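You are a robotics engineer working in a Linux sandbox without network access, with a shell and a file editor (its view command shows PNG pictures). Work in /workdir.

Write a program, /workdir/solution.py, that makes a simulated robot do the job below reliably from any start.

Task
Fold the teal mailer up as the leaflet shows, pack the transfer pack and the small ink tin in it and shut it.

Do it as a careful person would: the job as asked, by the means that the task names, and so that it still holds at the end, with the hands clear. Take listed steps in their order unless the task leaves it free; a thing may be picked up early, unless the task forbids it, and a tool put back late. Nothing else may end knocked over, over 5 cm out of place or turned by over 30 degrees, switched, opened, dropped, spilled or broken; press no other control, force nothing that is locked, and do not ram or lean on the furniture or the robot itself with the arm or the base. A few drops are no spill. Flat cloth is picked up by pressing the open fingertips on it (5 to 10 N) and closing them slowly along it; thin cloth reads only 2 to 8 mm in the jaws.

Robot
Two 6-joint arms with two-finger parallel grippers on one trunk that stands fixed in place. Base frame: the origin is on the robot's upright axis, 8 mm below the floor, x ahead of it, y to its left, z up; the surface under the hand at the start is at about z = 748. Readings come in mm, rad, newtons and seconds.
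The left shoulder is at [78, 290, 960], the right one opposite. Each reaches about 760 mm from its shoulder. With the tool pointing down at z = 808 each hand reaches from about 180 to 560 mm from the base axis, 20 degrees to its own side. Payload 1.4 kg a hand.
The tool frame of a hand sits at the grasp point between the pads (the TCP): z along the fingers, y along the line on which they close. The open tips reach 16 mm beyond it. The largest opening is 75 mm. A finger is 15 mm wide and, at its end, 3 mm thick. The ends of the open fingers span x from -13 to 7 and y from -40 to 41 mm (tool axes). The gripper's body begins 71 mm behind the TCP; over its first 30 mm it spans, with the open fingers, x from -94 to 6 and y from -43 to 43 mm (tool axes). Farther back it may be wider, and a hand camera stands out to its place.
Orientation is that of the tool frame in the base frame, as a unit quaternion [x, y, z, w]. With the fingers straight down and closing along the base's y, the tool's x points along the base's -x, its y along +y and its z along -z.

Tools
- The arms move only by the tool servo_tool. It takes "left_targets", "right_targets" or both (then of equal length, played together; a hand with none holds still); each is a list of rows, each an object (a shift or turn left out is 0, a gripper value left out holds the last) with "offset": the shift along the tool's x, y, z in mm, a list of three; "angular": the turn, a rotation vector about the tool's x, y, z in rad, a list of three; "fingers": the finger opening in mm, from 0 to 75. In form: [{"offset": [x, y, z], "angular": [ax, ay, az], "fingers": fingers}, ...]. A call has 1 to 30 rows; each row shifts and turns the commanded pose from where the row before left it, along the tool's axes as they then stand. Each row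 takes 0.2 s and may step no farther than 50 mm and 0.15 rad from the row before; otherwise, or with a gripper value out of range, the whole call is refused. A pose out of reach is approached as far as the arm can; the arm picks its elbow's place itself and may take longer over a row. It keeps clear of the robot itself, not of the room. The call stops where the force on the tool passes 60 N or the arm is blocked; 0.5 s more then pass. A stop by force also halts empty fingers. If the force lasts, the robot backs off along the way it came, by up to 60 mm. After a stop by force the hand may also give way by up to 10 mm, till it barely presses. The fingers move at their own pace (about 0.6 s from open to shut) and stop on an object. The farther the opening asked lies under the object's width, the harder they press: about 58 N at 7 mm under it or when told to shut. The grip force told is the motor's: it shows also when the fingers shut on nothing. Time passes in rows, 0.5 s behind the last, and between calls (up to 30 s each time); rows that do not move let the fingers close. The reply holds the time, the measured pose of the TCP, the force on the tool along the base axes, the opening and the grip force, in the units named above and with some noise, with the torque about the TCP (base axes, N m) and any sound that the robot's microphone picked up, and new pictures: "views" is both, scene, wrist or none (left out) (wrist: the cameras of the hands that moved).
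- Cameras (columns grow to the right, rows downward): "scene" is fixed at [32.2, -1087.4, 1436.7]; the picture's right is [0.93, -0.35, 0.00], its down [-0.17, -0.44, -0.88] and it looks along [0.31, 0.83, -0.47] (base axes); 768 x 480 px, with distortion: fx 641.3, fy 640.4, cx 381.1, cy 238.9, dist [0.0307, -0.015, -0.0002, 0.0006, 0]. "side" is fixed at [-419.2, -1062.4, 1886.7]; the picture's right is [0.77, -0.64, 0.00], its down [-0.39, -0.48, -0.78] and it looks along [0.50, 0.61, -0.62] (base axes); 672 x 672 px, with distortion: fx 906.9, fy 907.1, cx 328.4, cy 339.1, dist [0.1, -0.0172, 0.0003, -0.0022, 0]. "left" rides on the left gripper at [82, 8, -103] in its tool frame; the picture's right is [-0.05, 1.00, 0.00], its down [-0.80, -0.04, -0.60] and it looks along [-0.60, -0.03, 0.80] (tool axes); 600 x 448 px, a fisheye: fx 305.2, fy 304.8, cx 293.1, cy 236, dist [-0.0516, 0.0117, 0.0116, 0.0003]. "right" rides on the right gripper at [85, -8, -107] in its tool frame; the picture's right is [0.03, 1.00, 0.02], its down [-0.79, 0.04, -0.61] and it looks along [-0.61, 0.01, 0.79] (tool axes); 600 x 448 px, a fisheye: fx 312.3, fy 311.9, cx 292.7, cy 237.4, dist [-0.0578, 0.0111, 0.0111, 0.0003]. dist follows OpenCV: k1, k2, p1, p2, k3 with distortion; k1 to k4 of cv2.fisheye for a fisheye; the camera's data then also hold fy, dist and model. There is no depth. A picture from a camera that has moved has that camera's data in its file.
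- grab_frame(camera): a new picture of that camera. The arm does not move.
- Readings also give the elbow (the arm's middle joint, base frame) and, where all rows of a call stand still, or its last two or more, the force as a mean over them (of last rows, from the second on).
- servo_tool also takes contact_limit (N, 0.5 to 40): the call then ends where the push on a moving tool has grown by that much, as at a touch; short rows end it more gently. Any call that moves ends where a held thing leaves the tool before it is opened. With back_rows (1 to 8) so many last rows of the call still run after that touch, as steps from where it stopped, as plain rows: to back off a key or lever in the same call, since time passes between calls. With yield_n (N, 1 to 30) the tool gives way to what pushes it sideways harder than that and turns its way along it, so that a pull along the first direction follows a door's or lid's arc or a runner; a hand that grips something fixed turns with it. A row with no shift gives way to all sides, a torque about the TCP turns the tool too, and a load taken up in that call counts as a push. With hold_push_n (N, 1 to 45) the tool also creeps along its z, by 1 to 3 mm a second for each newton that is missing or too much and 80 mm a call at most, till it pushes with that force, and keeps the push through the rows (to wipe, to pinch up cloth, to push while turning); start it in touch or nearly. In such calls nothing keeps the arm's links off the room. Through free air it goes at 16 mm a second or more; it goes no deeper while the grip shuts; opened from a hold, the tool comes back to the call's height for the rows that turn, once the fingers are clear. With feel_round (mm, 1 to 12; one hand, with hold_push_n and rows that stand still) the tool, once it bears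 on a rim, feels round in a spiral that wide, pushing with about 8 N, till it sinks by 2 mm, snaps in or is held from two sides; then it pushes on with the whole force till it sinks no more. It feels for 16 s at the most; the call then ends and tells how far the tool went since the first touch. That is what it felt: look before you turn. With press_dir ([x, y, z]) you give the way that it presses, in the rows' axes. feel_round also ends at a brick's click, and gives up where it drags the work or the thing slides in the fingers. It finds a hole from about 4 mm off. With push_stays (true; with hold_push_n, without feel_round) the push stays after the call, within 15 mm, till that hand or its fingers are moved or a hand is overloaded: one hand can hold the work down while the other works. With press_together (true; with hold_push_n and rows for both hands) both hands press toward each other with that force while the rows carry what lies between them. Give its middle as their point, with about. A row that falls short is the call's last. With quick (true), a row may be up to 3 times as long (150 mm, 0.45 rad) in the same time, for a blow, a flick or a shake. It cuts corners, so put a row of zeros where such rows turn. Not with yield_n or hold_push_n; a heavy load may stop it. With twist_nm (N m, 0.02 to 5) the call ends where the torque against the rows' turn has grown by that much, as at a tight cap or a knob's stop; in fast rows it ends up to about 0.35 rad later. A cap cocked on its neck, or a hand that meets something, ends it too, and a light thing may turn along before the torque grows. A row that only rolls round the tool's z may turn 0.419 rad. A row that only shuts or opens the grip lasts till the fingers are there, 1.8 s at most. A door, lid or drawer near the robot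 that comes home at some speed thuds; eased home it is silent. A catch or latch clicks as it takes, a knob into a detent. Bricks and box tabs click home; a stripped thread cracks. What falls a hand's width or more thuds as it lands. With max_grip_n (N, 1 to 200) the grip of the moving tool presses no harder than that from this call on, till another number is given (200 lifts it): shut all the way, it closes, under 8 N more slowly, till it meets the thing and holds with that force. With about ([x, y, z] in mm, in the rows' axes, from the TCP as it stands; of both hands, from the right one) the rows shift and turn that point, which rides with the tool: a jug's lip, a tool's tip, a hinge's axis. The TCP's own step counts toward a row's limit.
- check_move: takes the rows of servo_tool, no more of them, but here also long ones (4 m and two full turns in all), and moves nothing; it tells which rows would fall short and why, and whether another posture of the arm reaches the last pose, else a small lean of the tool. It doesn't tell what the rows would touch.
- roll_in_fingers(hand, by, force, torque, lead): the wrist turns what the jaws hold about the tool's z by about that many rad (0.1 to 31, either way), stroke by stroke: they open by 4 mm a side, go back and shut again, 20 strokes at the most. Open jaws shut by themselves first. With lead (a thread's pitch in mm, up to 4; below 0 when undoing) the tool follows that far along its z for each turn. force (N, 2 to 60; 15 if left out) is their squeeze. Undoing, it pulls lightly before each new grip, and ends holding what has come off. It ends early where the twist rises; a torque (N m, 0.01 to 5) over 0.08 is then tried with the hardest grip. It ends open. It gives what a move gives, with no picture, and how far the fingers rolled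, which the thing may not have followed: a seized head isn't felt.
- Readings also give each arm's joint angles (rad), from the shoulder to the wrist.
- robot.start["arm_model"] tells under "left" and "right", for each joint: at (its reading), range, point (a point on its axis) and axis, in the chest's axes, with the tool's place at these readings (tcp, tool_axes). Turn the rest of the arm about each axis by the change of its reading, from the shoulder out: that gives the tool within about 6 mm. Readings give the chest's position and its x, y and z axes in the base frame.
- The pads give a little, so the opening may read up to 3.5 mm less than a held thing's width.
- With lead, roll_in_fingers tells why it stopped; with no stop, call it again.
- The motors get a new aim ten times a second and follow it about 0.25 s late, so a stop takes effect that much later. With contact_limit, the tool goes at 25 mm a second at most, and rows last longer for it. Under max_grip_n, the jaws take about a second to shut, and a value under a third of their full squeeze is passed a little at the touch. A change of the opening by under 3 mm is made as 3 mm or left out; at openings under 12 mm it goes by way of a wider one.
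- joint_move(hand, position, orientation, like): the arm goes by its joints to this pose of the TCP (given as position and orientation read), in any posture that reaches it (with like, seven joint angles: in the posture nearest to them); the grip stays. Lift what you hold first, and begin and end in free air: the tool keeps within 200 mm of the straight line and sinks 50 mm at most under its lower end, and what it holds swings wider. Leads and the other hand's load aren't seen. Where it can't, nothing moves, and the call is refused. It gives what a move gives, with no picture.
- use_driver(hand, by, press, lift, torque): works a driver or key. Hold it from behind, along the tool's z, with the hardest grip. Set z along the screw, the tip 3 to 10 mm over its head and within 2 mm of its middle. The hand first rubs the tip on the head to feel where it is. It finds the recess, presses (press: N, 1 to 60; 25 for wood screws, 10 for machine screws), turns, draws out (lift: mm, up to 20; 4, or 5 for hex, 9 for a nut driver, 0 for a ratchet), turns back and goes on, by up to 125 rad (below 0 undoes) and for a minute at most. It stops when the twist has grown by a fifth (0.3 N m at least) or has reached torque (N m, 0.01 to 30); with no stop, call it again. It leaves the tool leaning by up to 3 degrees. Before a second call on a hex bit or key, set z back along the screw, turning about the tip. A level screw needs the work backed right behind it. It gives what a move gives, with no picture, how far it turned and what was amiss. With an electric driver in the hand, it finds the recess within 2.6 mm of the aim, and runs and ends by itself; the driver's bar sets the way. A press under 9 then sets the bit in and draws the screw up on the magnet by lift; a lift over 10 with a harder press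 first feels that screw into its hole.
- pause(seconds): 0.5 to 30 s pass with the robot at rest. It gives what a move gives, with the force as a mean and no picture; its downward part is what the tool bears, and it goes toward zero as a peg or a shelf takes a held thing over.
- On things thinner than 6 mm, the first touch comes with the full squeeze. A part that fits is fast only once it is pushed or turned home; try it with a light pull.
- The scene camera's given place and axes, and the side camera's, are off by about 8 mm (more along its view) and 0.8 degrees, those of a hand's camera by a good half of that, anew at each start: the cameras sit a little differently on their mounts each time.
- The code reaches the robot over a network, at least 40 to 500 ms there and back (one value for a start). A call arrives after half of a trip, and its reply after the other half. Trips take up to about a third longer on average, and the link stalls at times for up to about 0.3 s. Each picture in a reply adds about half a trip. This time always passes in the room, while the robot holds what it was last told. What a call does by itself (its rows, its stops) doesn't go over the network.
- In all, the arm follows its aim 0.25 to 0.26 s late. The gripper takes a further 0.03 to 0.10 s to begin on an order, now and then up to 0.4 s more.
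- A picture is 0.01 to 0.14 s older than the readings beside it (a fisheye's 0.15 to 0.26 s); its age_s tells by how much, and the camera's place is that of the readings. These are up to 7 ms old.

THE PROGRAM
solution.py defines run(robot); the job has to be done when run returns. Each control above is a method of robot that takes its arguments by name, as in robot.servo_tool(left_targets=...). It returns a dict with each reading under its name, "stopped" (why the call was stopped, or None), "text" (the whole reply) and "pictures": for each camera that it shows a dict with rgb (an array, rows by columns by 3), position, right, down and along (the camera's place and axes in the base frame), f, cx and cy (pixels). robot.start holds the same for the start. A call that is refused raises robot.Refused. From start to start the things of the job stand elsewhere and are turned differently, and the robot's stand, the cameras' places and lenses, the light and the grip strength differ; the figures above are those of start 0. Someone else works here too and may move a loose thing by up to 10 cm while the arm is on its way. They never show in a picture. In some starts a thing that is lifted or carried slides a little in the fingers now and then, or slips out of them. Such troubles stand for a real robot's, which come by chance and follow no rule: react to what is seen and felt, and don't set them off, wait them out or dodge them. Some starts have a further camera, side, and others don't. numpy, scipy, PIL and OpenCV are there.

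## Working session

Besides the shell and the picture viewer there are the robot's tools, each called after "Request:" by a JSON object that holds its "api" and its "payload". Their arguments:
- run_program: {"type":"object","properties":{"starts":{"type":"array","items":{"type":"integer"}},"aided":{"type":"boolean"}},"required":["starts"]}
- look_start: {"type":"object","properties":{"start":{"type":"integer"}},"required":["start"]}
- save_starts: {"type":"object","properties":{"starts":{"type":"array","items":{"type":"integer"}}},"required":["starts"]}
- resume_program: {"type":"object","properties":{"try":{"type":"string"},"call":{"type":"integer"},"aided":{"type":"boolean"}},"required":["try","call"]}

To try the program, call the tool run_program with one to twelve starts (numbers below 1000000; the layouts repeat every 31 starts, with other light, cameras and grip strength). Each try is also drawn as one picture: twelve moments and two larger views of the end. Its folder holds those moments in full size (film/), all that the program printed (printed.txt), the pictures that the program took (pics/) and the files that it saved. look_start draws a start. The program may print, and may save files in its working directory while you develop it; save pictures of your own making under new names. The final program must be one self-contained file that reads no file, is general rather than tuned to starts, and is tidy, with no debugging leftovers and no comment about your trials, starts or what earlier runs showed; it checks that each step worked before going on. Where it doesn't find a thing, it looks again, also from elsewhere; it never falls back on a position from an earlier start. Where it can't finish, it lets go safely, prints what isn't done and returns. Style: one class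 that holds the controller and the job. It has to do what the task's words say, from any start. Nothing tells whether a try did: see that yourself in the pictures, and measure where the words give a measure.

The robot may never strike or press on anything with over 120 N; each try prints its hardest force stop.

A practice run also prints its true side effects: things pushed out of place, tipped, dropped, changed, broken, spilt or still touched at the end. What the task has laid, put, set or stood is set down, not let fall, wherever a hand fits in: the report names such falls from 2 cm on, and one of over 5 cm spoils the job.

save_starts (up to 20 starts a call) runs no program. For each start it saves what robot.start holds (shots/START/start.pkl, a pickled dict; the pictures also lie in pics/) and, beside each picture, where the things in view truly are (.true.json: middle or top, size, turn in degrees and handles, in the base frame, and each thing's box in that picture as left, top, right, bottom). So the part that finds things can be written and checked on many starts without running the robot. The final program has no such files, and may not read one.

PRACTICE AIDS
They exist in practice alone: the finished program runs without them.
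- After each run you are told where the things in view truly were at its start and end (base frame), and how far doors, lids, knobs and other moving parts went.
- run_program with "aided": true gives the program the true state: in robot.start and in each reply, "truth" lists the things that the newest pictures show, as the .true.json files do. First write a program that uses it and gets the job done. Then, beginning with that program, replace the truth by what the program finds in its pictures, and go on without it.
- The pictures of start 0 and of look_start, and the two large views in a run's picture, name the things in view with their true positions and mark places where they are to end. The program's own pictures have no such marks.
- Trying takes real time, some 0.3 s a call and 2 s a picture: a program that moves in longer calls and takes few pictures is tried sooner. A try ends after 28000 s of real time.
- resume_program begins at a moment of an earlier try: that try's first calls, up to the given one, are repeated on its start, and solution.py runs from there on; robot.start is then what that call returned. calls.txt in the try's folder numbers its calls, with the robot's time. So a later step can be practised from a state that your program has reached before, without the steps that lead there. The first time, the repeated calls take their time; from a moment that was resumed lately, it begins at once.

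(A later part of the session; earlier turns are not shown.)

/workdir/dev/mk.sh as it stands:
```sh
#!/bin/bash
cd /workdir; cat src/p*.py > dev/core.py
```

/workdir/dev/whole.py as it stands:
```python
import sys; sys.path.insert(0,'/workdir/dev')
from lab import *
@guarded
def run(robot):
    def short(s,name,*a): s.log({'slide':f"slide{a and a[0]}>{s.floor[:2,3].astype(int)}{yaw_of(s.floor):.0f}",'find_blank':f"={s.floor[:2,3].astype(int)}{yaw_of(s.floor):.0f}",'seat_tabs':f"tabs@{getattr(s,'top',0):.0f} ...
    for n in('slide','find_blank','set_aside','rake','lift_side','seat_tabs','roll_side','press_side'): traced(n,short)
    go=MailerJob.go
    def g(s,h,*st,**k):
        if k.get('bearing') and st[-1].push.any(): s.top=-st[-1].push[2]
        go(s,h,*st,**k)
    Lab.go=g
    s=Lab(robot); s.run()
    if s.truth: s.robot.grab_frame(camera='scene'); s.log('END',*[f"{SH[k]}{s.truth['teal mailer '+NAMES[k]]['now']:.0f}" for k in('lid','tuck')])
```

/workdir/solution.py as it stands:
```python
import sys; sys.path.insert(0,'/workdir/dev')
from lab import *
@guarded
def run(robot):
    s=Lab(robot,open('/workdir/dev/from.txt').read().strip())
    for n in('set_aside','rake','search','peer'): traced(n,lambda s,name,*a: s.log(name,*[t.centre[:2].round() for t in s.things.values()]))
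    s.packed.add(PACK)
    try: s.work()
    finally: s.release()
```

Request:
{"api": "resume_program", "payload": {"try": "135_start26", "call": 476, "aided": true}}

```text
start 26: the program ran to its end; ended at 961 s after 68 calls; force stops 0; side effects: none; picture: runs/137_start26/film.png
truly, at the start (base frame, mm): teal mailer middle [305.0, -17.0, 735.0], turned -81.0 degrees; transfer pack middle [411.0, 226.0, 742.0], turned -10.0 degrees; teal mailer inside top [309.0, -17.0, 736.0], turned -81.0 degrees; small ink tin middle [198.0, -432.0, 743.0], turned 26.0 degrees; teal mailer right wall top middle [332.0, -185.0, 735.0], turned to 0.0 degrees (shut 90.0, open 0.0); teal mailer right inner wall middle [338.0, -219.0, 735.0], turned to 0.0 degrees (shut 90.0, open 0.0); teal mailer right outer wall middle [327.0, -151.0, 735.0], turned to 0.0 degrees (shut 90.0, open 0.0); teal mailer left outer wall middle [283.0, 116.0, 735.0], turned to 0.0 degrees (shut 90.0, open 0.0); teal mailer left front ear middle [194.0, 94.0, 735.0], turned to -0.0 degrees (shut 90.0, open 0.0); teal mailer front wall middle [213.0, -32.0, 735.0], turned to 0.0 degrees (shut 90.0, open 0.0); teal mailer left wall top middle [277.0, 150.0, 735.0], turned to 0.0 degrees (shut 90.0, open 0.0); teal mailer right back ear middle [416.0, -128.0, 735.0], turned to 0.0 degrees (shut 90.0, open 0.0); teal mailer right front ear middle [235.0, -158.0, 735.0], turned to -0.0 degrees (shut 90.0, open 0.0); teal mailer left back ear middle [375.0, 123.0, 735.0], turned to 0.0 degrees (shut 90.0, open 0.0); teal mailer back wall middle [397.0, -2.0, 735.0], turned to -0.0 degrees (shut 90.0, open 0.0); teal mailer left inner wall middle [272.0, 184.0, 735.0], turned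 to 0.0 degrees (shut 90.0, open 0.0)
truly, at the end (base frame, mm): teal mailer middle [413.0, -11.0, 735.0], turned -88.0 degrees; transfer pack middle [408.0, 17.0, 745.0], turned -89.0 degrees; teal mailer inside top [417.0, -11.0, 736.0], turned -88.0 degrees; small ink tin middle [412.0, -68.0, 746.0], turned 162.0 degrees; teal mailer right wall top middle [416.0, -111.0, 798.0], turned to 85.5 degrees (shut 90.0, open 0.0); teal mailer left wall top middle [410.0, 89.0, 798.0], turned to 89.8 degrees (shut 90.0, open 0.0); teal mailer right front ear middle [382.0, -112.0, 766.0], turned to 89.5 degrees (shut 90.0, open 0.0); teal mailer left outer wall middle [409.0, 93.0, 767.0], turned to 89.6 degrees (shut 90.0, open 0.0); teal mailer right outer wall middle [416.0, -114.0, 767.0], turned to 89.6 degrees (shut 90.0, open 0.0); teal mailer right lid wing middle [416.0, -103.0, 772.0], turned to 89.1 degrees (shut 90.0, open 0.0); teal mailer left lid wing middle [410.0, 79.0, 772.0], turned to 94.8 degrees (shut 90.0, open 0.0); teal mailer right inner wall middle [416.0, -107.0, 768.0], turned to 93.8 degrees (shut 90.0, open 0.0); teal mailer left inner wall middle [410.0, 85.0, 767.0], turned to 89.5 degrees (shut 90.0, open 0.0); teal mailer lid middle [413.0, -11.0, 796.0], turned to 91.0 degrees (shut 90.0, open 0.0); teal mailer front wall middle [351.0, -13.0, 766.0], turned to 89.2 degrees (shut 90.0, open 0.0); teal mailer tuck flap middle [354.0, -13.0, 765.0], turned to 88.5 degrees (shut 90.0, open 0.0)
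truly, parts that move: teal mailer right wall top turns from 90 (shut) to 0 (open) degrees: 0 at the start, 0 to 85.6 on the way, 85.5 at the end; teal mailer right inner wall turns from 90 (shut) to 0 (open) degrees: 0 at the start, 0 to 93.9 on the way, 93.8 at the end; teal mailer right outer wall turns from 90 (shut) to 0 (open) degrees: 0 at the start, 0 to 90.1 on the way, 89.6 at the end; teal mailer left outer wall turns from 90 (shut) to 0 (open) degrees: 0 at the start, 0 to 89.6 on the way, 89.6 at the end; teal mailer left front ear turns from 90 (shut) to 0 (open) degrees: -0 at the start, -0 to -0 on the way, -0 at the end; teal mailer front wall turns from 90 (shut) to 0 (open) degrees: 0 at the start, 0 to 89.6 on the way, 89.2 at the end; teal mailer left wall top turns from 90 (shut) to 0 (open) degrees: 0 at the start, 0 to 89.9 on the way, 89.8 at the end; teal mailer right back ear turns from 90 (shut) to 0 (open) degrees: 0 at the start, 0 to 0 on the way, 0 at the end
```

```bash
cd /workdir; ./S 1
```

```text
## 137_start26 >pack tin >put_in tin peer [195 -429] peer [195 -430] set_aside [270 -430] peer [276 -434] peer [276 -436] @509 B=89 F=89 lid=-43 Lbe=90 Lfe=90 Lo=90 Lt=90 Li=90 Lw=95 Rbe=90 Rfe=90 Ro=90 Rt=86 Ri=94 Rw=94 filled 9728 [-29 -2 10] [56 0 11] >shut L shut 528 lid=4 tuck=64 Rw=88 @539 lid=91
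```

```bash
cd /workdir; dev/mk.sh; cp dev/core.py solution.py; python3 -c "import solution"; cp solution.py dev/old/fallback1.py
```

```text
(no output)
```

Request:
{"api": "run_program", "payload": {"starts": [60,61]}}

```text
start 60: the program ran to its end; ended at 971 s after 543 calls; force stops 0; side effects: none; picture: runs/138_start60/film.png
truly, at the start (base frame, mm): teal mailer middle [347.0, -114.0, 733.0], turned -125.0 degrees; transfer pack middle [416.0, 244.0, 740.0], turned -90.0 degrees; teal mailer inside top [351.0, -116.0, 735.0], turned -125.0 degrees; small ink tin middle [289.0, -470.0, 740.0], turned 21.0 degrees; teal mailer left front ear middle [345.0, 43.0, 733.0], turned to -0.0 degrees (shut 90.0, open 0.0); teal mailer front wall middle [271.0, -61.0, 733.0], turned to 0.0 degrees (shut 90.0, open 0.0); teal mailer left outer wall middle [424.0, -3.0, 733.0], turned to 0.0 degrees (shut 90.0, open 0.0); teal mailer left wall top middle [444.0, 25.0, 733.0], turned to 0.0 degrees (shut 90.0, open 0.0); teal mailer right outer wall middle [270.0, -225.0, 733.0], turned to 0.0 degrees (shut 90.0, open 0.0); teal mailer right wall top middle [250.0, -254.0, 733.0], turned to 0.0 degrees (shut 90.0, open 0.0); teal mailer right back ear middle [350.0, -271.0, 733.0], turned to 0.0 degrees (shut 90.0, open 0.0); teal mailer left inner wall middle [464.0, 54.0, 733.0], turned to 0.0 degrees (shut 90.0, open 0.0); teal mailer right inner wall middle [231.0, -282.0, 733.0], turned to 0.0 degrees (shut 90.0, open 0.0); teal mailer right front ear middle [199.0, -167.0, 733.0], turned to -0.0 degrees (shut 90.0, open 0.0); teal mailer right lid wing middle [434.0, -315.0, 733.0], turned to 0.0 degrees (shut 90.0, open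 0.0); teal mailer back wall middle [424.0, -167.0, 733.0], turned to -0.0 degrees (shut 90.0, open 0.0)
truly, at the end (base frame, mm): teal mailer middle [414.0, -3.0, 733.0], turned -92.0 degrees; transfer pack middle [411.0, 26.0, 743.0], turned 88.0 degrees; teal mailer inside top [418.0, -3.0, 735.0], turned -92.0 degrees; small ink tin middle [410.0, -62.0, 743.0], turned 147.0 degrees; teal mailer right wall top middle [411.0, -103.0, 796.0], turned to 87.2 degrees (shut 90.0, open 0.0); teal mailer left wall top middle [417.0, 97.0, 796.0], turned to 86.6 degrees (shut 90.0, open 0.0); teal mailer right outer wall middle [411.0, -106.0, 765.0], turned to 89.6 degrees (shut 90.0, open 0.0); teal mailer right lid wing middle [412.0, -95.0, 770.0], turned to 89.2 degrees (shut 90.0, open 0.0); teal mailer right inner wall middle [411.0, -99.0, 765.0], turned to 92.1 degrees (shut 90.0, open 0.0); teal mailer left outer wall middle [417.0, 101.0, 765.0], turned to 89.6 degrees (shut 90.0, open 0.0); teal mailer left lid wing middle [417.0, 89.0, 770.0], turned to 89.1 degrees (shut 90.0, open 0.0); teal mailer left inner wall middle [417.0, 93.0, 765.0], turned to 92.7 degrees (shut 90.0, open 0.0); teal mailer right back ear middle [445.0, -104.0, 763.0], turned to 89.6 degrees (shut 90.0, open 0.0); teal mailer left back ear middle [450.0, 96.0, 763.0], turned to 89.6 degrees (shut 90.0, open 0.0); teal mailer lid middle [415.0, -3.0, 794.0], turned to 91.5 degrees (shut 90.0, open 0.0); teal mailer front wall middle [352.0, -1.0, 764.0], turned to 89.3 degrees (shut 90.0, open 0.0)
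truly, parts that move: teal mailer left front ear turns from 90 (shut) to 0 (open) degrees: -0 at the start, -78.9 to 161.9 on the way, 89.5 at the end; teal mailer front wall turns from 90 (shut) to 0 (open) degrees: 0 at the start, 0 to 161.8 on the way, 89.3 at the end; teal mailer left outer wall turns from 90 (shut) to 0 (open) degrees: 0 at the start, 0 to 90.4 on the way, 89.6 at the end; teal mailer left wall top turns from 90 (shut) to 0 (open) degrees: 0 at the start, 0 to 98.9 on the way, 86.6 at the end; teal mailer right outer wall turns from 90 (shut) to 0 (open) degrees: 0 at the start, 0 to 90.4 on the way, 89.6 at the end; teal mailer right wall top turns from 90 (shut) to 0 (open) degrees: 0 at the start, 0 to 89.3 on the way, 87.2 at the end; teal mailer right back ear turns from 90 (shut) to 0 (open) degrees: 0 at the start, 0 to 172 on the way, 89.6 at the end; teal mailer left inner wall turns from 90 (shut) to 0 (open) degrees: 0 at the start, 0 to 113.5 on the way, 92.7 at the end
The mailer is folded, packed and shut.

start 61: the program ran to its end; ended at 926 s after 533 calls; force stops 0; side effects: none; picture: runs/138_start61/film.png
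truly, at the start (base frame, mm): teal mailer middle [391.0, -66.0, 745.0], turned -61.0 degrees; transfer pack middle [425.0, 247.0, 752.0], turned -116.0 degrees; teal mailer inside top [394.0, -65.0, 746.0], turned -61.0 degrees; small ink tin middle [369.0, -302.0, 752.0], turned 30.0 degrees; teal mailer left wall top middle [308.0, 82.0, 745.0], turned to 0.0 degrees (shut 90.0, open 0.0); teal mailer left outer wall middle [325.0, 51.0, 745.0], turned to 0.0 degrees (shut 90.0, open 0.0); teal mailer left inner wall middle [291.0, 112.0, 745.0], turned to 0.0 degrees (shut 90.0, open 0.0); teal mailer left back ear middle [409.0, 89.0, 745.0], turned to 0.0 degrees (shut 90.0, open 0.0); teal mailer left front ear middle [249.0, 0.0, 745.0], turned to -0.0 degrees (shut 90.0, open 0.0); teal mailer right front ear middle [373.0, -222.0, 745.0], turned to -0.0 degrees (shut 90.0, open 0.0); teal mailer front wall middle [310.0, -112.0, 745.0], turned to 0.0 degrees (shut 90.0, open 0.0); teal mailer left lid wing middle [497.0, 125.0, 745.0], turned to 0.0 degrees (shut 90.0, open 0.0); teal mailer back wall middle [472.0, -21.0, 745.0], turned to -0.0 degrees (shut 90.0, open 0.0); teal mailer right outer wall middle [457.0, -184.0, 745.0], turned to 0.0 degrees (shut 90.0, open 0.0); teal mailer right wall top middle [474.0, -215.0, 745.0], turned to 0.0 degrees (shut 90.0, open 0.0); teal mailer right inner wall middle [490.0, -245.0, 745.0], turned to 0.0 degrees (shut 90.0, open 0.0)
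truly, at the end (base frame, mm): teal mailer middle [421.0, 17.0, 745.0], turned -91.0 degrees; transfer pack middle [420.0, 46.0, 755.0], turned 89.0 degrees; teal mailer inside top [425.0, 17.0, 746.0], turned -91.0 degrees; small ink tin middle [417.0, -40.0, 755.0], turned 119.0 degrees; teal mailer left wall top middle [423.0, 117.0, 808.0], turned to 89.4 degrees (shut 90.0, open 0.0); teal mailer left front ear middle [388.0, 118.0, 776.0], turned to 89.5 degrees (shut 90.0, open 0.0); teal mailer right wall top middle [419.0, -83.0, 808.0], turned to 86.3 degrees (shut 90.0, open 0.0); teal mailer left outer wall middle [423.0, 121.0, 777.0], turned to 89.6 degrees (shut 90.0, open 0.0); teal mailer left lid wing middle [423.0, 108.0, 782.0], turned to 93.3 degrees (shut 90.0, open 0.0); teal mailer left inner wall middle [422.0, 113.0, 777.0], turned to 90.0 degrees (shut 90.0, open 0.0); teal mailer right front ear middle [385.0, -83.0, 776.0], turned to 89.5 degrees (shut 90.0, open 0.0); teal mailer left back ear middle [456.0, 117.0, 775.0], turned to 89.6 degrees (shut 90.0, open 0.0); teal mailer right outer wall middle [419.0, -87.0, 777.0], turned to 89.6 degrees (shut 90.0, open 0.0); teal mailer right lid wing middle [420.0, -75.0, 782.0], turned to 89.1 degrees (shut 90.0, open 0.0); teal mailer right inner wall middle [419.0, -79.0, 777.0], turned to 93.1 degrees (shut 90.0, open 0.0); teal mailer right back ear middle [453.0, -84.0, 775.0], turned to 89.6 degrees (shut 90.0, open 0.0)
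truly, parts that move: teal mailer left wall top turns from 90 (shut) to 0 (open) degrees: 0 at the start, 0 to 90.4 on the way, 89.4 at the end; teal mailer left outer wall turns from 90 (shut) to 0 (open) degrees: 0 at the start, 0 to 90.4 on the way, 89.6 at the end; teal mailer left inner wall turns from 90 (shut) to 0 (open) degrees: 0 at the start, 0 to 108.7 on the way, 90 at the end; teal mailer left back ear turns from 90 (shut) to 0 (open) degrees: 0 at the start, 0 to 172 on the way, 89.6 at the end; teal mailer left front ear turns from 90 (shut) to 0 (open) degrees: -0 at the start, -78.9 to 161.1 on the way, 89.5 at the end; teal mailer right front ear turns from 90 (shut) to 0 (open) degrees: -0 at the start, -78.9 to 161.7 on the way, 89.5 at the end; teal mailer front wall turns from 90 (shut) to 0 (open) degrees: 0 at the start, 0 to 161.9 on the way, 89.2 at the end; teal mailer left lid wing turns from 90 (shut) to 0 (open) degrees: 0 at the start, 0 to 172 on the way, 93.3 at the end
The mailer is folded, packed and shut.
```

View /workdir/runs/138_start61/film.png

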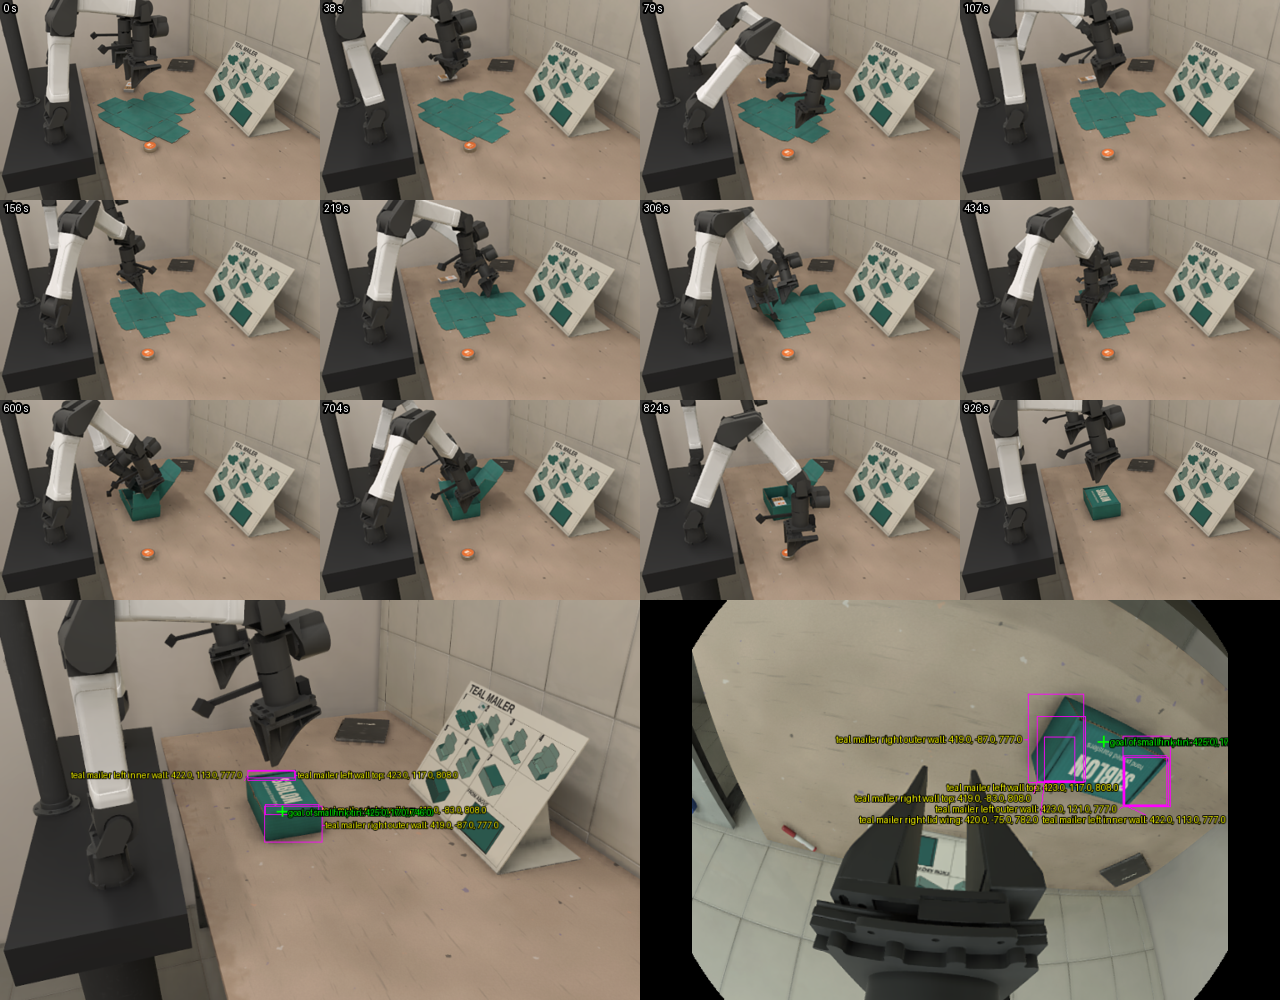

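```bash
cd /workdir; cat src/p6_folding.py
```

```text
    # ---------------------------------------------------------- bending card

    def hold(self, hand, spot, tool):
        """Presses the mailer on the table at a spot, and has the other hand's camera measure it there."""
        down, before = self.stance(hand, (*spot, 3), tool, push=-UP), self.floor
        self.go(hand, raised(down, 75), raised(down, 12), slack=40)
        self.go(hand, pushing(down, 0), pushing(down, 20), step=12)
        self.look(OTHER[hand])
        if apart(before, self.floor) > 18:
            raise RuntimeError("the mailer has moved")

    def pinch(self, hand, stance, approach=60, grip=200):
        """Brings the open fingers to a stance along their length, and shuts them on the card between them."""
        shut = stance._replace(opening=0)
        self.go(hand, drawn_back(stance, approach), slack=30)
        self.go(hand, stance, stance._replace(opening=12), *[shut] * (3 if grip == 200 else 6), max_grip_n=grip)
        if not 1 < self.width(hand) < 15:
            raise RuntimeError("the fingers didn't catch the card")

    def let_go(self, hands=HANDS):
        for hand in hands:
            if self.goal[hand].opening == 0 and self.width(hand) > 1:
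                self.withdraw(hand)
            elif self.goal[hand].push.any():
                back = drawn_back(self.goal[hand], 25)
                self.go(hand, pushing(self.goal[hand], 0), back, raised(back, 55), slack=60)

    def shortfall(self, hand):
        """The force that it takes to keep the fingertips as far from their goal as they are."""
        tip, points, axes = forward(self.chain[hand], self.aimed[hand])
        lever = np.cross(axes, tip[:3, 3] - points)
        return np.linalg.solve(lever.T @ (lever / STIFFNESS[:, None]), (self.goal[hand].pose - self.tip(hand))[:3, 3])

    def braced(self, hand, stances, step=14):
        """Moves a hand while the other, if it is pressing the mailer down, pushes back against it."""
        held = self.goal[OTHER[hand]]
        counter = [held._replace(push=np.r_[-0.7 * s.push[:2], held.push[2]]) for s in stances]
        self.move({hand: stances, **({OTHER[hand]: counter} if held.push[2] < 0 else {})}, step)

    def bend(self, hand, stance_at, stages, force=2.5, most=20.0):
        """Pushes a panel along a path, stage by stage, learning from the hand's lag how hard to push.

        The path's stances carry the direction of the push.
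        """
        for a, b in zip(stages, stages[1:]):
            self.braced(hand, [pushing(stance_at(angle), force) for angle in ((a + b) / 2, b)])
            force = np.clip(force + self.shortfall(hand) @ stance_at(b).push + 0.7, 1, most)

    def unbend(self, hand, stance_at, start, end):
        """Goes back along the path with the panel as it springs back."""
        force = np.linalg.norm(self.goal[hand].push)
        self.braced(hand, [pushing(stance_at(start + share * (end - start)), force * max(0, 0.8 - share))
                           for share in np.linspace(0.2, 1, 5)], 20)

    def pry(self, hand, edge_at, lean=8, grab=9.6):
        """Lifts a flat panel by one fingertip against its edge, far enough for its crease to keep a set."""
        def at(angle, out=0, rise=0, inward=0, down=0):
            point = edge_at(angle) + (out, 0, rise + height)
            return self.stance(hand, point, rot([0, 5 * DEG, 0]) @ aim(-90, lean, -90), 60, -1, (-inward, 0, -down))

        height = -1.2
        self.travel(hand, at(0, 13, 30))
        self.go(hand, at(0, 13, 3), at(0, 13, down=4), at(0, 13, down=4), step=10)
        height += np.clip((self.tip(hand) - self.goal[hand].pose)[2, 3] + 1, -6, 2)
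        self.go(hand, at(0, 4, down=2))
        grab *= 1 + 0.12 * min(self.retries, 3)
        stages = ((0, grab / 3, 2), (0, grab / 1.5, 2), (0, grab, 2), (0, grab, 1), (12, grab, 0), (25, grab, 0.08 * grab),
                  (45, 0.88 * grab, 0.35 * grab), (60, 0.62 * grab, 0.45 * grab), (75, 3, 3), (75, 2.5, 2), (45, 0, 0))
        self.braced(hand, [at(angle, 0, 0, inward, down) for angle, inward, down in stages] + [at(34, 12)])

    def behind(self, hand, on_flap, lean, angle, out=0, ramp=0):
        """The stance whose outer finger pushes a flap inward. on_flap(back from its edge, z, angle) is a point on the flap."""
        over, past = np.interp(angle, (70, 95), (0, 1)), max(angle - 90, 0) * DEG
        point = (1 - over) * (on_flap(0, -2, angle) + (out - 0.35 * ramp, 0, -14)) + over * on_flap(14, -4, angle)
        tool = rot([0, (np.interp(angle, (90, 150), (10, 22)) + ramp) * DEG, 0]) @ aim(-90, lean, -90)
        return self.stance(hand, point, tool, np.interp(angle, (70, 130), (70, 25)), -1, (-np.cos(past), 0, -np.sin(past)))

    def turn_over(self, hand, stance_at, start, top):
        """Pushes a flap inward from one angle to another, and lets it spring back."""
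        self.bend(hand, stance_at, [start] + [a for a in (50, 85, 120, 150, 177) if start < a < top] + [top], force=1.5)
        self.unbend(hand, stance_at, top, top / 3)
        self.go(hand, raised(stance_at(top / 3), 50))

    def crease(self, hand, flap):
        """Folds a wing or a back ear of the flat blank right over, so that it springs back to upright."""
        def on_flap(back, z, angle):
            return placed(f"right {flap}", (edge - back, y, z), {f"right {flap}": angle})

        def at(angle, out=0):
            return self.behind(hand, on_flap, lean, angle, out)

        edge, y, lean, grab, spot, tool = {"wing": (146.5, 196, 35, 11.5, (55, 160), aim(-60, 34, -35)),
                                           "back ear": (157, 88, 14, 9, (40, 66), aim(-80, 24, -25))}[flap]
        self.hold(OTHER[hand], spot, tool)
        low = min(self.angles[f"{hand} {flap}"] - 8, 60)
        if low < 13:
            self.pry(hand, lambda angle: on_flap(0, 0, angle), lean, grab)
            low = 17
        else:
            self.travel(hand, raised(at(low, 12), 50))
        self.go(hand, pushing(at(low + 3, 12), 0), pushing(at(low), 0))
        self.turn_over(hand, at, low, 178)
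        self.angles[f"{hand} {flap}"] = 90.0

    def lift_front(self, hand):
        """Raises the front wall a little by its ear."""
        ear = "right front ear"

        def at(angle, opening=0, out=0, bent=48):
            tool = rot([-angle * DEG, 0, 0]) @ rot([0, 42 * DEG, 0]) @ aim(-90, 12, -90)
            return self.stance(hand, placed(ear, (135 + out, -90, 0), {"front": angle, ear: bent}), tool, opening)

        self.hold(OTHER[hand], (20, -10), aim(-90, 25, 0))
        if self.angles[f"{hand} front ear"] < 24:
            self.pry(hand, lambda angle: placed(ear, (157, -86, 0), {ear: angle}))
            self.angles[f"{hand} front ear"] = 40.0
            self.look(hand, at=[f"{hand} front ear"])
        start = self.angles[f"{hand} front ear"]
        if start < 24:
            return
        self.go(hand, raised(at(0, 40, 35, start), 25), at(0, 40, 35, start), at(0, 40, 0, start), at(0, 8), at(0), at(0), at(0))
        if self.width(hand) < 1:
            raise RuntimeError("the front wall's ear wasn't caught")
        self.go(hand, *[at(angle) for angle in (18, 36, 53, 53, 53, 40, 25)], at(25, 20), at(25, 20, 50))
        self.angles.update({"front": 25.0, f"{hand} front ear": 32.0})

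    def push_front(self, hand, top):
        """Pushes the front wall inward to an angle."""
        def at(angle, out=0):
            over, past = np.interp(angle, (70, 95), (0, 1)), max(angle - 90, 0) * DEG
            point = ((1 - over) * (placed("front", (22, -124.4, -2), {"front": angle}) - (0, out, 14))
                     + over * placed("front", (22, -111, -4), {"front": angle}))
            tool = rot([np.interp(angle, (90, 150), (10, 22)) * DEG, 0, 0]) @ aim(0, 42, 0)
            return self.stance(hand, point, tool, np.interp(angle, (70, 130), (70, 25)), 1, (0, np.cos(past), -np.sin(past)))

        start = min(self.angles["front"] - 2, 66)
        self.go(hand, raised(at(start, 12), 70), pushing(at(start, 12), 0))
        self.bend(hand, at, [start - 7] + [a for a in (45, 65, 85, 105, 125, 145, 162, 177) if start < a < top] + [top])
        self.unbend(hand, at, top, 0.4 * top)
        self.go(hand, raised(at(0.4 * top, 5), 70))
        self.angles["front"] = 0.5 * top

    def front_ear(self, hand, wall, ear, opening=0, roll=0, lean=8):
        """The stance that pinches a front ear from its top edge."""
        point = placed("right front ear", (141, -95, 0), {"front": wall, "right front ear": ear})
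        return self.stance(hand, point, rot([(90 - wall) * DEG, 0, 0]) @ aim(ear + roll, lean, ear), opening)

    def flatten_ear(self, hand):
        """Straightens the ear by which the front wall was lifted; bent inward, it would prop the wall up."""
        wall, ear = self.angles["front"], self.angles[f"{hand} front ear"]
        end = -min(1.2 * ear + 8, 42)
        way = [*np.linspace((wall, ear), (88, 10), 4), *np.linspace((88, 0), (88, end), 4), (88, end), (88, -5), (70, -2), (wall, 0)]
        self.pinch(hand, self.front_ear(hand, wall, ear, 46), 42)
        self.go(hand, *[self.front_ear(hand, *angles) for angles in way])
        self.withdraw(hand, 45)
        self.angles[f"{hand} front ear"] = 0.0

    def raise_front(self, hand):
        """Folds the front wall right over, so that it springs back to upright. That bends its ears outward."""
        parts = ["front", f"{hand} front ear"]
        self.hold(OTHER[hand], (35, 25), aim(-70, 36, -5))
        if self.angles["front"] < 38:
            self.push_front(hand, 95)
            self.look(hand, at=parts)
        if self.angles[f"{hand} front ear"] > 7:
            self.flatten_ear(hand)
            self.look(hand, at=parts)
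        self.push_front(hand, 178)
        self.angles.update({f"{side} front ear": -36.0 for side in HANDS})

    def turn_ear(self, hand):
        """Turns a front ear inward on the standing wall, pinched from above. The wrist needs two goes for all the way."""
        def at(angle, opening=0):
            return self.front_ear(hand, wall, angle, opening, -180 * (end > 90), 0)

        self.hold(OTHER[hand], (52, 25), aim(-80, 34, -5))
        wall, ear = self.angles["front"], self.angles[f"{hand} front ear"]
        start, end = (max(ear, -45), 43) if ear < -6 else (max(ear, 18), 162)
        rest = 0.56 * end - 6
        self.pinch(hand, at(start, 46))
        self.go(hand, *[at(angle) for angle in np.linspace(start, end, 8)], at(end), at(end))
        self.go(hand, *[at(angle) for angle in np.linspace(end, rest, 5)], at(rest, 20), raised(at(rest, 20), 60))
        self.angles[f"{hand} front ear"] = rest

    def back_ear(self, hand, angle, lean, opening=0, out=0, press=0):
        """The stance that pinches an upright back ear, with the back wall at an angle."""
        tool = aim(-90, lean, -90)
        point = placed("right back ear", (124, 94, 0), {"back": angle, "right back ear": 90}) - out * tool[:, 2]
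        return self.stance(hand, point, tool, opening, push=-press * UP)

    def between_wings(self, hand):
        return self.stance(hand, (50, 30, 135), aim(-85, 38, -70))

    def lay_lid_back(self, hand, end):
        """Bends the lid back on the held back wall, which takes the wings out of the hands' way."""
        def at(angle, force=0):
            tilt = (self.angles["back"] + angle) * DEG
            point = placed("lid", (15, 205, 3), {"back": self.angles["back"], "lid": angle})
            return self.stance(hand, point, aim(-85, 38, -70), push=(0, force * np.sin(tilt), -force * np.cos(tilt)))

        start, clear = self.angles["lid"], self.between_wings(hand)
        if start > end / 2 + 5:
            self.go(hand, clear, at(start + 12))
            self.go(hand, at(start - 23, 2.5), at(end, 3.5), at(end, 3.5), at(end / 2), step=14)
            self.angles["lid"] = end / 2
            self.go(hand, clear)

    def raise_back(self, hand):
        """Raises the back wall by its ears, hand over hand. The given hand is left holding it upright."""
        first, start = OTHER[hand], self.angles["back"] - self.angles["floor"]
        half = max(start, 44)
        if start < half:
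            self.move({first: [self.back_ear(first, start, 8, 50, 70)], hand: [self.back_ear(hand, half, 25, 0, 90)]}, slack=40)
            self.pinch(first, self.back_ear(first, start, 8, 50))
            self.go(first, *[self.back_ear(first, a, 8 + a - start, press=4) for a in np.linspace(start, half, 4)])
            self.angles.update(floor=0.0, back=half)
            self.lay_lid_back(hand, -56)
        self.pinch(hand, self.back_ear(hand, half, half - 41, 50), 70)
        if start < half:
            lean = 8 + half - start
            self.go(first, *[self.back_ear(first, half, lean, opening) for opening in (0, 40)],
                    self.back_ear(first, half, min(lean, 35), 40, 100), self.between_wings(first))
        self.go(hand, *[self.back_ear(hand, a, a - 41, press=a / 5 - 3) for a in np.linspace(half, 91, 5)])
        self.angles.update(floor=0.0, back=88.0)
        self.lay_lid_back(first, -75)

    def swing_back(self, hand, by):
        """Turns the held back wall inward by some degrees."""
        self.go(hand, self.swung(hand, PANELS["back"][1], (by, 0, 0)))
        self.angles["back"] += by

    def lift_side(self, hand, tipping):
        """Gets a finger under a flat side's edge while the other hand tips the box by some degrees, and pushes the side up."""
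        def on_flap(back, z, angle):
            return placed("right inner", (234 - back, 8, z), {"right outer": angle / 2, "right top": angle / 4, "right inner": angle / 4})

        def at(angle, out=0):
            return self.behind(hand, on_flap, 25, angle, out, np.interp(angle, (30, 70), (20, 0)))

        holder = OTHER[hand]
        held = self.goal[holder]
        self.travel(hand, raised(at(15, 26), 60))
        self.go(hand, pushing(at(15, 26), 0))
        self.go(holder, self.swung(holder, (103, 0, 0), (0, tipping, 0)))
        self.go(hand, pushing(at(15), 0), at(17), step=12)
        self.move({holder: [held], hand: [pushing(at(30), 1.5)]}, 8)
        self.turn_over(hand, at, 30, 135)
        self.angles.update(zip(FOLD_CHOICES[f"{hand} wall"][0], (44.0, 2.0, 2.0)))

    def roll_side(self, hand):
        """Rolls a side wall over the ears with the open fingers astride it, and squeezes it."""
        def at(x, z, lean, opening, inward=0, down=0):
            deep = np.interp(z, (17, 44), (1, 0)) * (x < 120)
            tool = rot([0, lean * DEG, 0]) @ aim(-90, 38 + 8 * deep, -90)
            return self.stance(hand, (x, 34 * deep - 6, z), tool, opening, -1, (-inward, 0, -down))

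        tall = np.interp(self.angles[f"{hand} top"] + self.angles[f"{hand} inner"], (12, 50), (20, 0))
        self.go(hand, raised(at(270, 22, 40, 50), 78), at(270, 22 + tall, 40, 50))
        self.braced(hand, [at(215, 28 + tall, 40, 50), at(170, 42 + tall, 40, 56, 1.5), at(130, 44 + tall, 40, 62, 3, 1),
                           at(106, 48, 40, 62, 5, 3)])
        self.braced(hand, [at(106, 45, 20, 60, 4, 3.5), at(106, 43, 5, 53, 3, 3.5), at(107, 36, 0, 44, 3, 3),
                           at(108, 28, -2, 35, 2, 2), at(108, 17, -4, 30, 1, 1.5)], 6)
        self.braced(hand, [at(108, 15, -4, 30, 1, 1), at(105, 15, -4, 12)] + [at(101, 15, -4, 0)] * 4, 8)
        for lean in (2, 6, 10):
            if self.width(hand) > 11:    # rocking the hand lifts the inner wall where its tabs stick on the floor
                self.braced(hand, [at(101, 15, angle, 0) for angle in (lean, lean, lean, -3, -3)], 8)
        if self.width(hand) < 14:
            self.seat_tabs(hand)
        self.withdraw(hand)
        self.angles.update(self.squared(hand))

    def seat_tabs(self, hand):
        """Presses on a squeezed side wall with the palm, harder and harder till its tabs click. The fingers only guide it."""
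        palm = self.stance(hand, (100, 28, 14), aim(-90, 46, -90), push=(0, 0.12, -1))
        self.go(hand, pushing(palm, 3), *[pushing(palm, 19)] * 2, bearing=100)
        for count in range(12):
            self.shut_on(hand, 1)
            if count and self.reply[f"{hand}_grasp_force"] < 12:
                break
        for count, force in enumerate(TAB_FORCES):
            if self.clicks >= 2:
                break
            if count < 3 and not self.locked:
                self.swing_back(OTHER[hand], -2)    # held leaning in, the back wall jams the inner wall
            self.go(hand, *[pushing(palm, force)] * 7, bearing=100)
        self.go(hand, pushing(palm, 0), bearing=100)

    def squared(self, hand):
        """The creases that a locked side wall holds, and their angles."""
        return dict.fromkeys(["front", "back"] + [f"{hand} {part}" for part in ("outer", "top", "inner", "front ear", "back ear")], 89.6)

    def press_side(self, hand, force):
        """Presses a rolled side wall home from above."""
        top = self.stance(hand, (99, -8, WALL + 3), aim(0), 44, push=-UP)
        self.go(hand, raised(top, 35), raised(top, 8))
        self.go(hand, pushing(top, 0), *[pushing(top, force)] * 3, pushing(top, 0), raised(top, 35), step=12)

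    def on_wall(self, hand, opening=0, tilt=0, press=0):
        """The stance that pinches a rolled side wall. Tilted inward, it keeps the box's far side down."""
        return self.stance(hand, (100, -5, 30), rot([0, -tilt * DEG, 0]) @ aim(-90, 20, -90), opening, push=-press * UP)

    def rolled(self, hand):
        outer, top, inner = (self.angles[name] for name in FOLD_CHOICES[f"{hand} wall"][0])
        return outer > 76 and top + inner > 140

    def fold_side(self, hand):
        """Rolls a side wall over the ears till its tabs click, while the other hand holds the box."""
        holder, rolls, pressed = OTHER[hand], 0, False
        by_wall = f"{holder} outer" in self.locked
        if by_wall:
            self.pinch(holder, self.on_wall(holder, 44), grip=25)
            self.go(holder, self.on_wall(holder, 0, 3, 12))
        else:
            self.raise_back(holder)
        for count in range(12):
            self.look_at_side(hand)
            if self.rolled(hand) and pressed and (self.clicks >= 2 or rolls >= 3):
                self.angles.update(self.squared(hand))
                self.clicks = 0
                return self.locked.update(self.squared(hand))
            if self.angles["back"] < 89 and not self.rolled(hand):
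                self.swing_back(holder, min(91 - self.angles["back"], 7))
            if self.rolled(hand) and not pressed:
                self.press_side(hand, 26 if self.clicks >= 2 else 45)
                pressed = True
            elif np.dot([self.angles[name] for name in FOLD_CHOICES[f"{hand} wall"][0]], (1, 0.5, 0.5)) < 30:
                self.lift_side(hand, 5 + 3 * by_wall + min(count, 4))
            else:
                self.roll_side(hand)
                rolls, pressed = rolls + 1, False
        raise RuntimeError(f"the {hand} wall didn't lock")

    def withdraw(self, hand, by=90):
        """Opens the fingers and draws them back along their length."""
        eased, opening = pushing(self.goal[hand], 0), min(75, self.width(hand) + 21)
        self.go(hand, eased)
        self.goal[hand] = eased._replace(opening=self.width(hand))
        self.go(hand, *[eased._replace(opening=opening)] * 2, Stance(eased.pose @ shift(-0.15 * by, 0, -by), opening, eased.push),
                slack=40, max_grip_n=200)

    # ---------------------------------------------------------- shutting

    def on_wing(self, hand, lid, lean, opening=0, out=0, press=0):
        tool = aim(-90, lean, -90)
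        point = placed("right wing", (126, 200, 0), {"back": 90, "lid": lid, "right wing": 90}) - out * tool[:, 2]
        return self.stance(hand, point, tool, opening, push=-press * UP)

    def on_tuck(self, hand, lid, tuck, opening=0, out=0):
        point = placed("tuck", (25, 262 + out, 0), {"back": 90, "lid": lid, "tuck": tuck})
        return self.stance(hand, point, rot([(lid + tuck) * DEG, 0, 0]) @ aim(0, 22, 0), opening)

    def astride(self, hand, lid, tuck, opening, force=0, slant=0):
        """Open fingers over the tuck flap's crease. The near tip pushes on the flap, square or at a slant."""
        point = placed("tuck", (20, 287, -2), {"back": 90, "lid": lid, "tuck": tuck})
        tool = rot([max(0, lid - 29) * DEG, 0, 0]) @ aim(0, 36, 0)
        return self.stance(hand, point - 4 * tool[:, 2], tool, opening, 1, rot([(lid + tuck - slant) * DEG, 0, 0]) @ (0, -force, 0))

    def steady(self, hand, force=14):
        """Holds the box down from outside, clear of the lid: one fingertip on a side wall's top, the other against its face."""
        def at(x, z, inward=0, down=0):
            return self.stance(hand, (x, -10, z), tool, 22, -1, (-inward, 0, -down))

        tool = rot([0, 70 * DEG, 0]) @ aim(-90, np.interp(self.floor[0, 3], (400, 520), (15, 40)), -90)
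        self.go(hand, at(175, 115), at(125, 56), slack=40)
        self.go(hand, at(103, 55, 0.5), at(102, 53, 0.8), at(102, 45, 1, 3), *[at(103, 45, force / 8, force)] * 2, step=8)
        if (self.tip(hand) - self.goal[hand].pose)[2, 3] < -18:
            raise RuntimeError("the fingers slipped off the side wall")

    def crease_tuck(self, hand):
        """Bends the tuck flap, pinched by one hand, after the other has brought the lid up by its wing."""
        def wing(lid, *more, **named):
            return self.on_wing(helper, lid, 15 + lid - min(start, -30), *more, **named)

        helper, start, tuck = OTHER[hand], self.angles["lid"], self.angles["tuck"]
        self.pinch(helper, wing(start, 50))
        self.go(helper, *[wing(lid, press=4) for lid in np.linspace(start, 28, 6)], wing(16, press=2), slack=40)
        self.angles.update(back=90, lid=14)
        self.go(hand, self.stance(hand, (150, 20, 250), aim(0, 32, 0), 50), slack=60)
        self.pinch(hand, self.on_tuck(hand, 14, tuck, 50))
        self.withdraw(helper, 50)
        self.steady(helper)
        self.go(hand, *[self.on_tuck(hand, *angles) for angles in ((12, 20), (6, 45), (0, 70), (-20, 100), (-50, 135), (-50, 135),
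                                                                   (-25, 100), (0, 78), (14, 70), (3, 67))], slack=25)
        self.angles.update(lid=3, tuck=66)
        free = self.on_tuck(hand, 3, 67, 30, 55)
        self.go(hand, self.on_tuck(hand, 3, 67, 30), free, raised(free, 45), slack=25)

    def tuck_in(self, hand):
        """Folds the tuck flap right under between the open fingers, and swings it down behind the front wall."""
        def at(*more):
            return self.astride(hand, *more)

        lid, tuck = self.angles["lid"], self.angles["tuck"]
        self.go(hand, drawn_back(at(lid, tuck, 72), 45), slack=60)
        lids = np.minimum(lid + np.array([12, 22, 26, 28]), max(lid, 50))
        self.go(hand, drawn_back(at(lid, tuck, 72), 12), at(lid, tuck, 72), at(lids[0], tuck + 6, 72, 0.8), at(lids[1], tuck + 20, 72, 2),
                at(lids[2], 105, 64, 3.2), at(lids[3], 123, 44, 3.8, 25), at(lids[3], 123, 44, 3.8, 45), step=10)
        self.braced(hand, [at(angle, 123, 44, 4.2, 60) for angle in np.linspace(lids[3], 70, 8)] + [at(70, 121, 44, 4.2, 75)] * 2, 10)

    def press_lid(self, hand):
        """Presses the lid down with the far fingertip, while the near one lets the tuck flap go."""
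        def at(lid, lean, opening, down=0):
            tool = rot([lean * DEG, 0, 0]) @ aim(0, 30, 0)
            return self.stance(hand, placed("lid", (20, 205, -2), {"back": 90, "lid": lid}) - 3 * tool[:, 2], tool, opening, -1, -down * UP)

        self.go(hand, at(70, 30, 44, 5), at(72, 15, 50, 5), at(76, 8, 64, 5), at(82, 5, 64, 4),
                *[at(90, 5, 64, down) for down in (4, 8, 12, 12, 0)], step=10)
        self.angles.update(lid=90, tuck=90)
        self.go(hand, raised(at(90, 5, 64), 50), raised(at(90, 5, 75), 170), step=25)
```

```bash
cd /workdir; cp dev/whole.py solution.py; python3 - <<'EOF'
import cv2,numpy as np,glob
ims=[]
for n in (0,3,7,11,16,20,24,29):
    a=cv2.imread(glob.glob(f'shots/{n}/pics/*scene.png')[0]); g=a.astype(int)
    teal=((g[...,1]+g[...,0]-2*g[...,2])/(g.sum(2)+20)>.12).astype(np.uint8); teal[:,:470]=0
    c,l,st,ce=cv2.connectedComponentsWithStats(teal); k=[i for i in range(1,c) if 80<st[i,4]<2500]; x,y=np.median(ce[k],0)
    ims.append(cv2.warpAffine(a,np.array([[.55,0,x-110],[0,.55,y-85]]),(400,400),flags=cv2.INTER_CUBIC|cv2.WARP_INVERSE_MAP))
cv2.imwrite('v/a.png',np.vstack([np.hstack(ims[:4]),np.hstack(ims[4:])]))
EOF
```

```text
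(no output)
```

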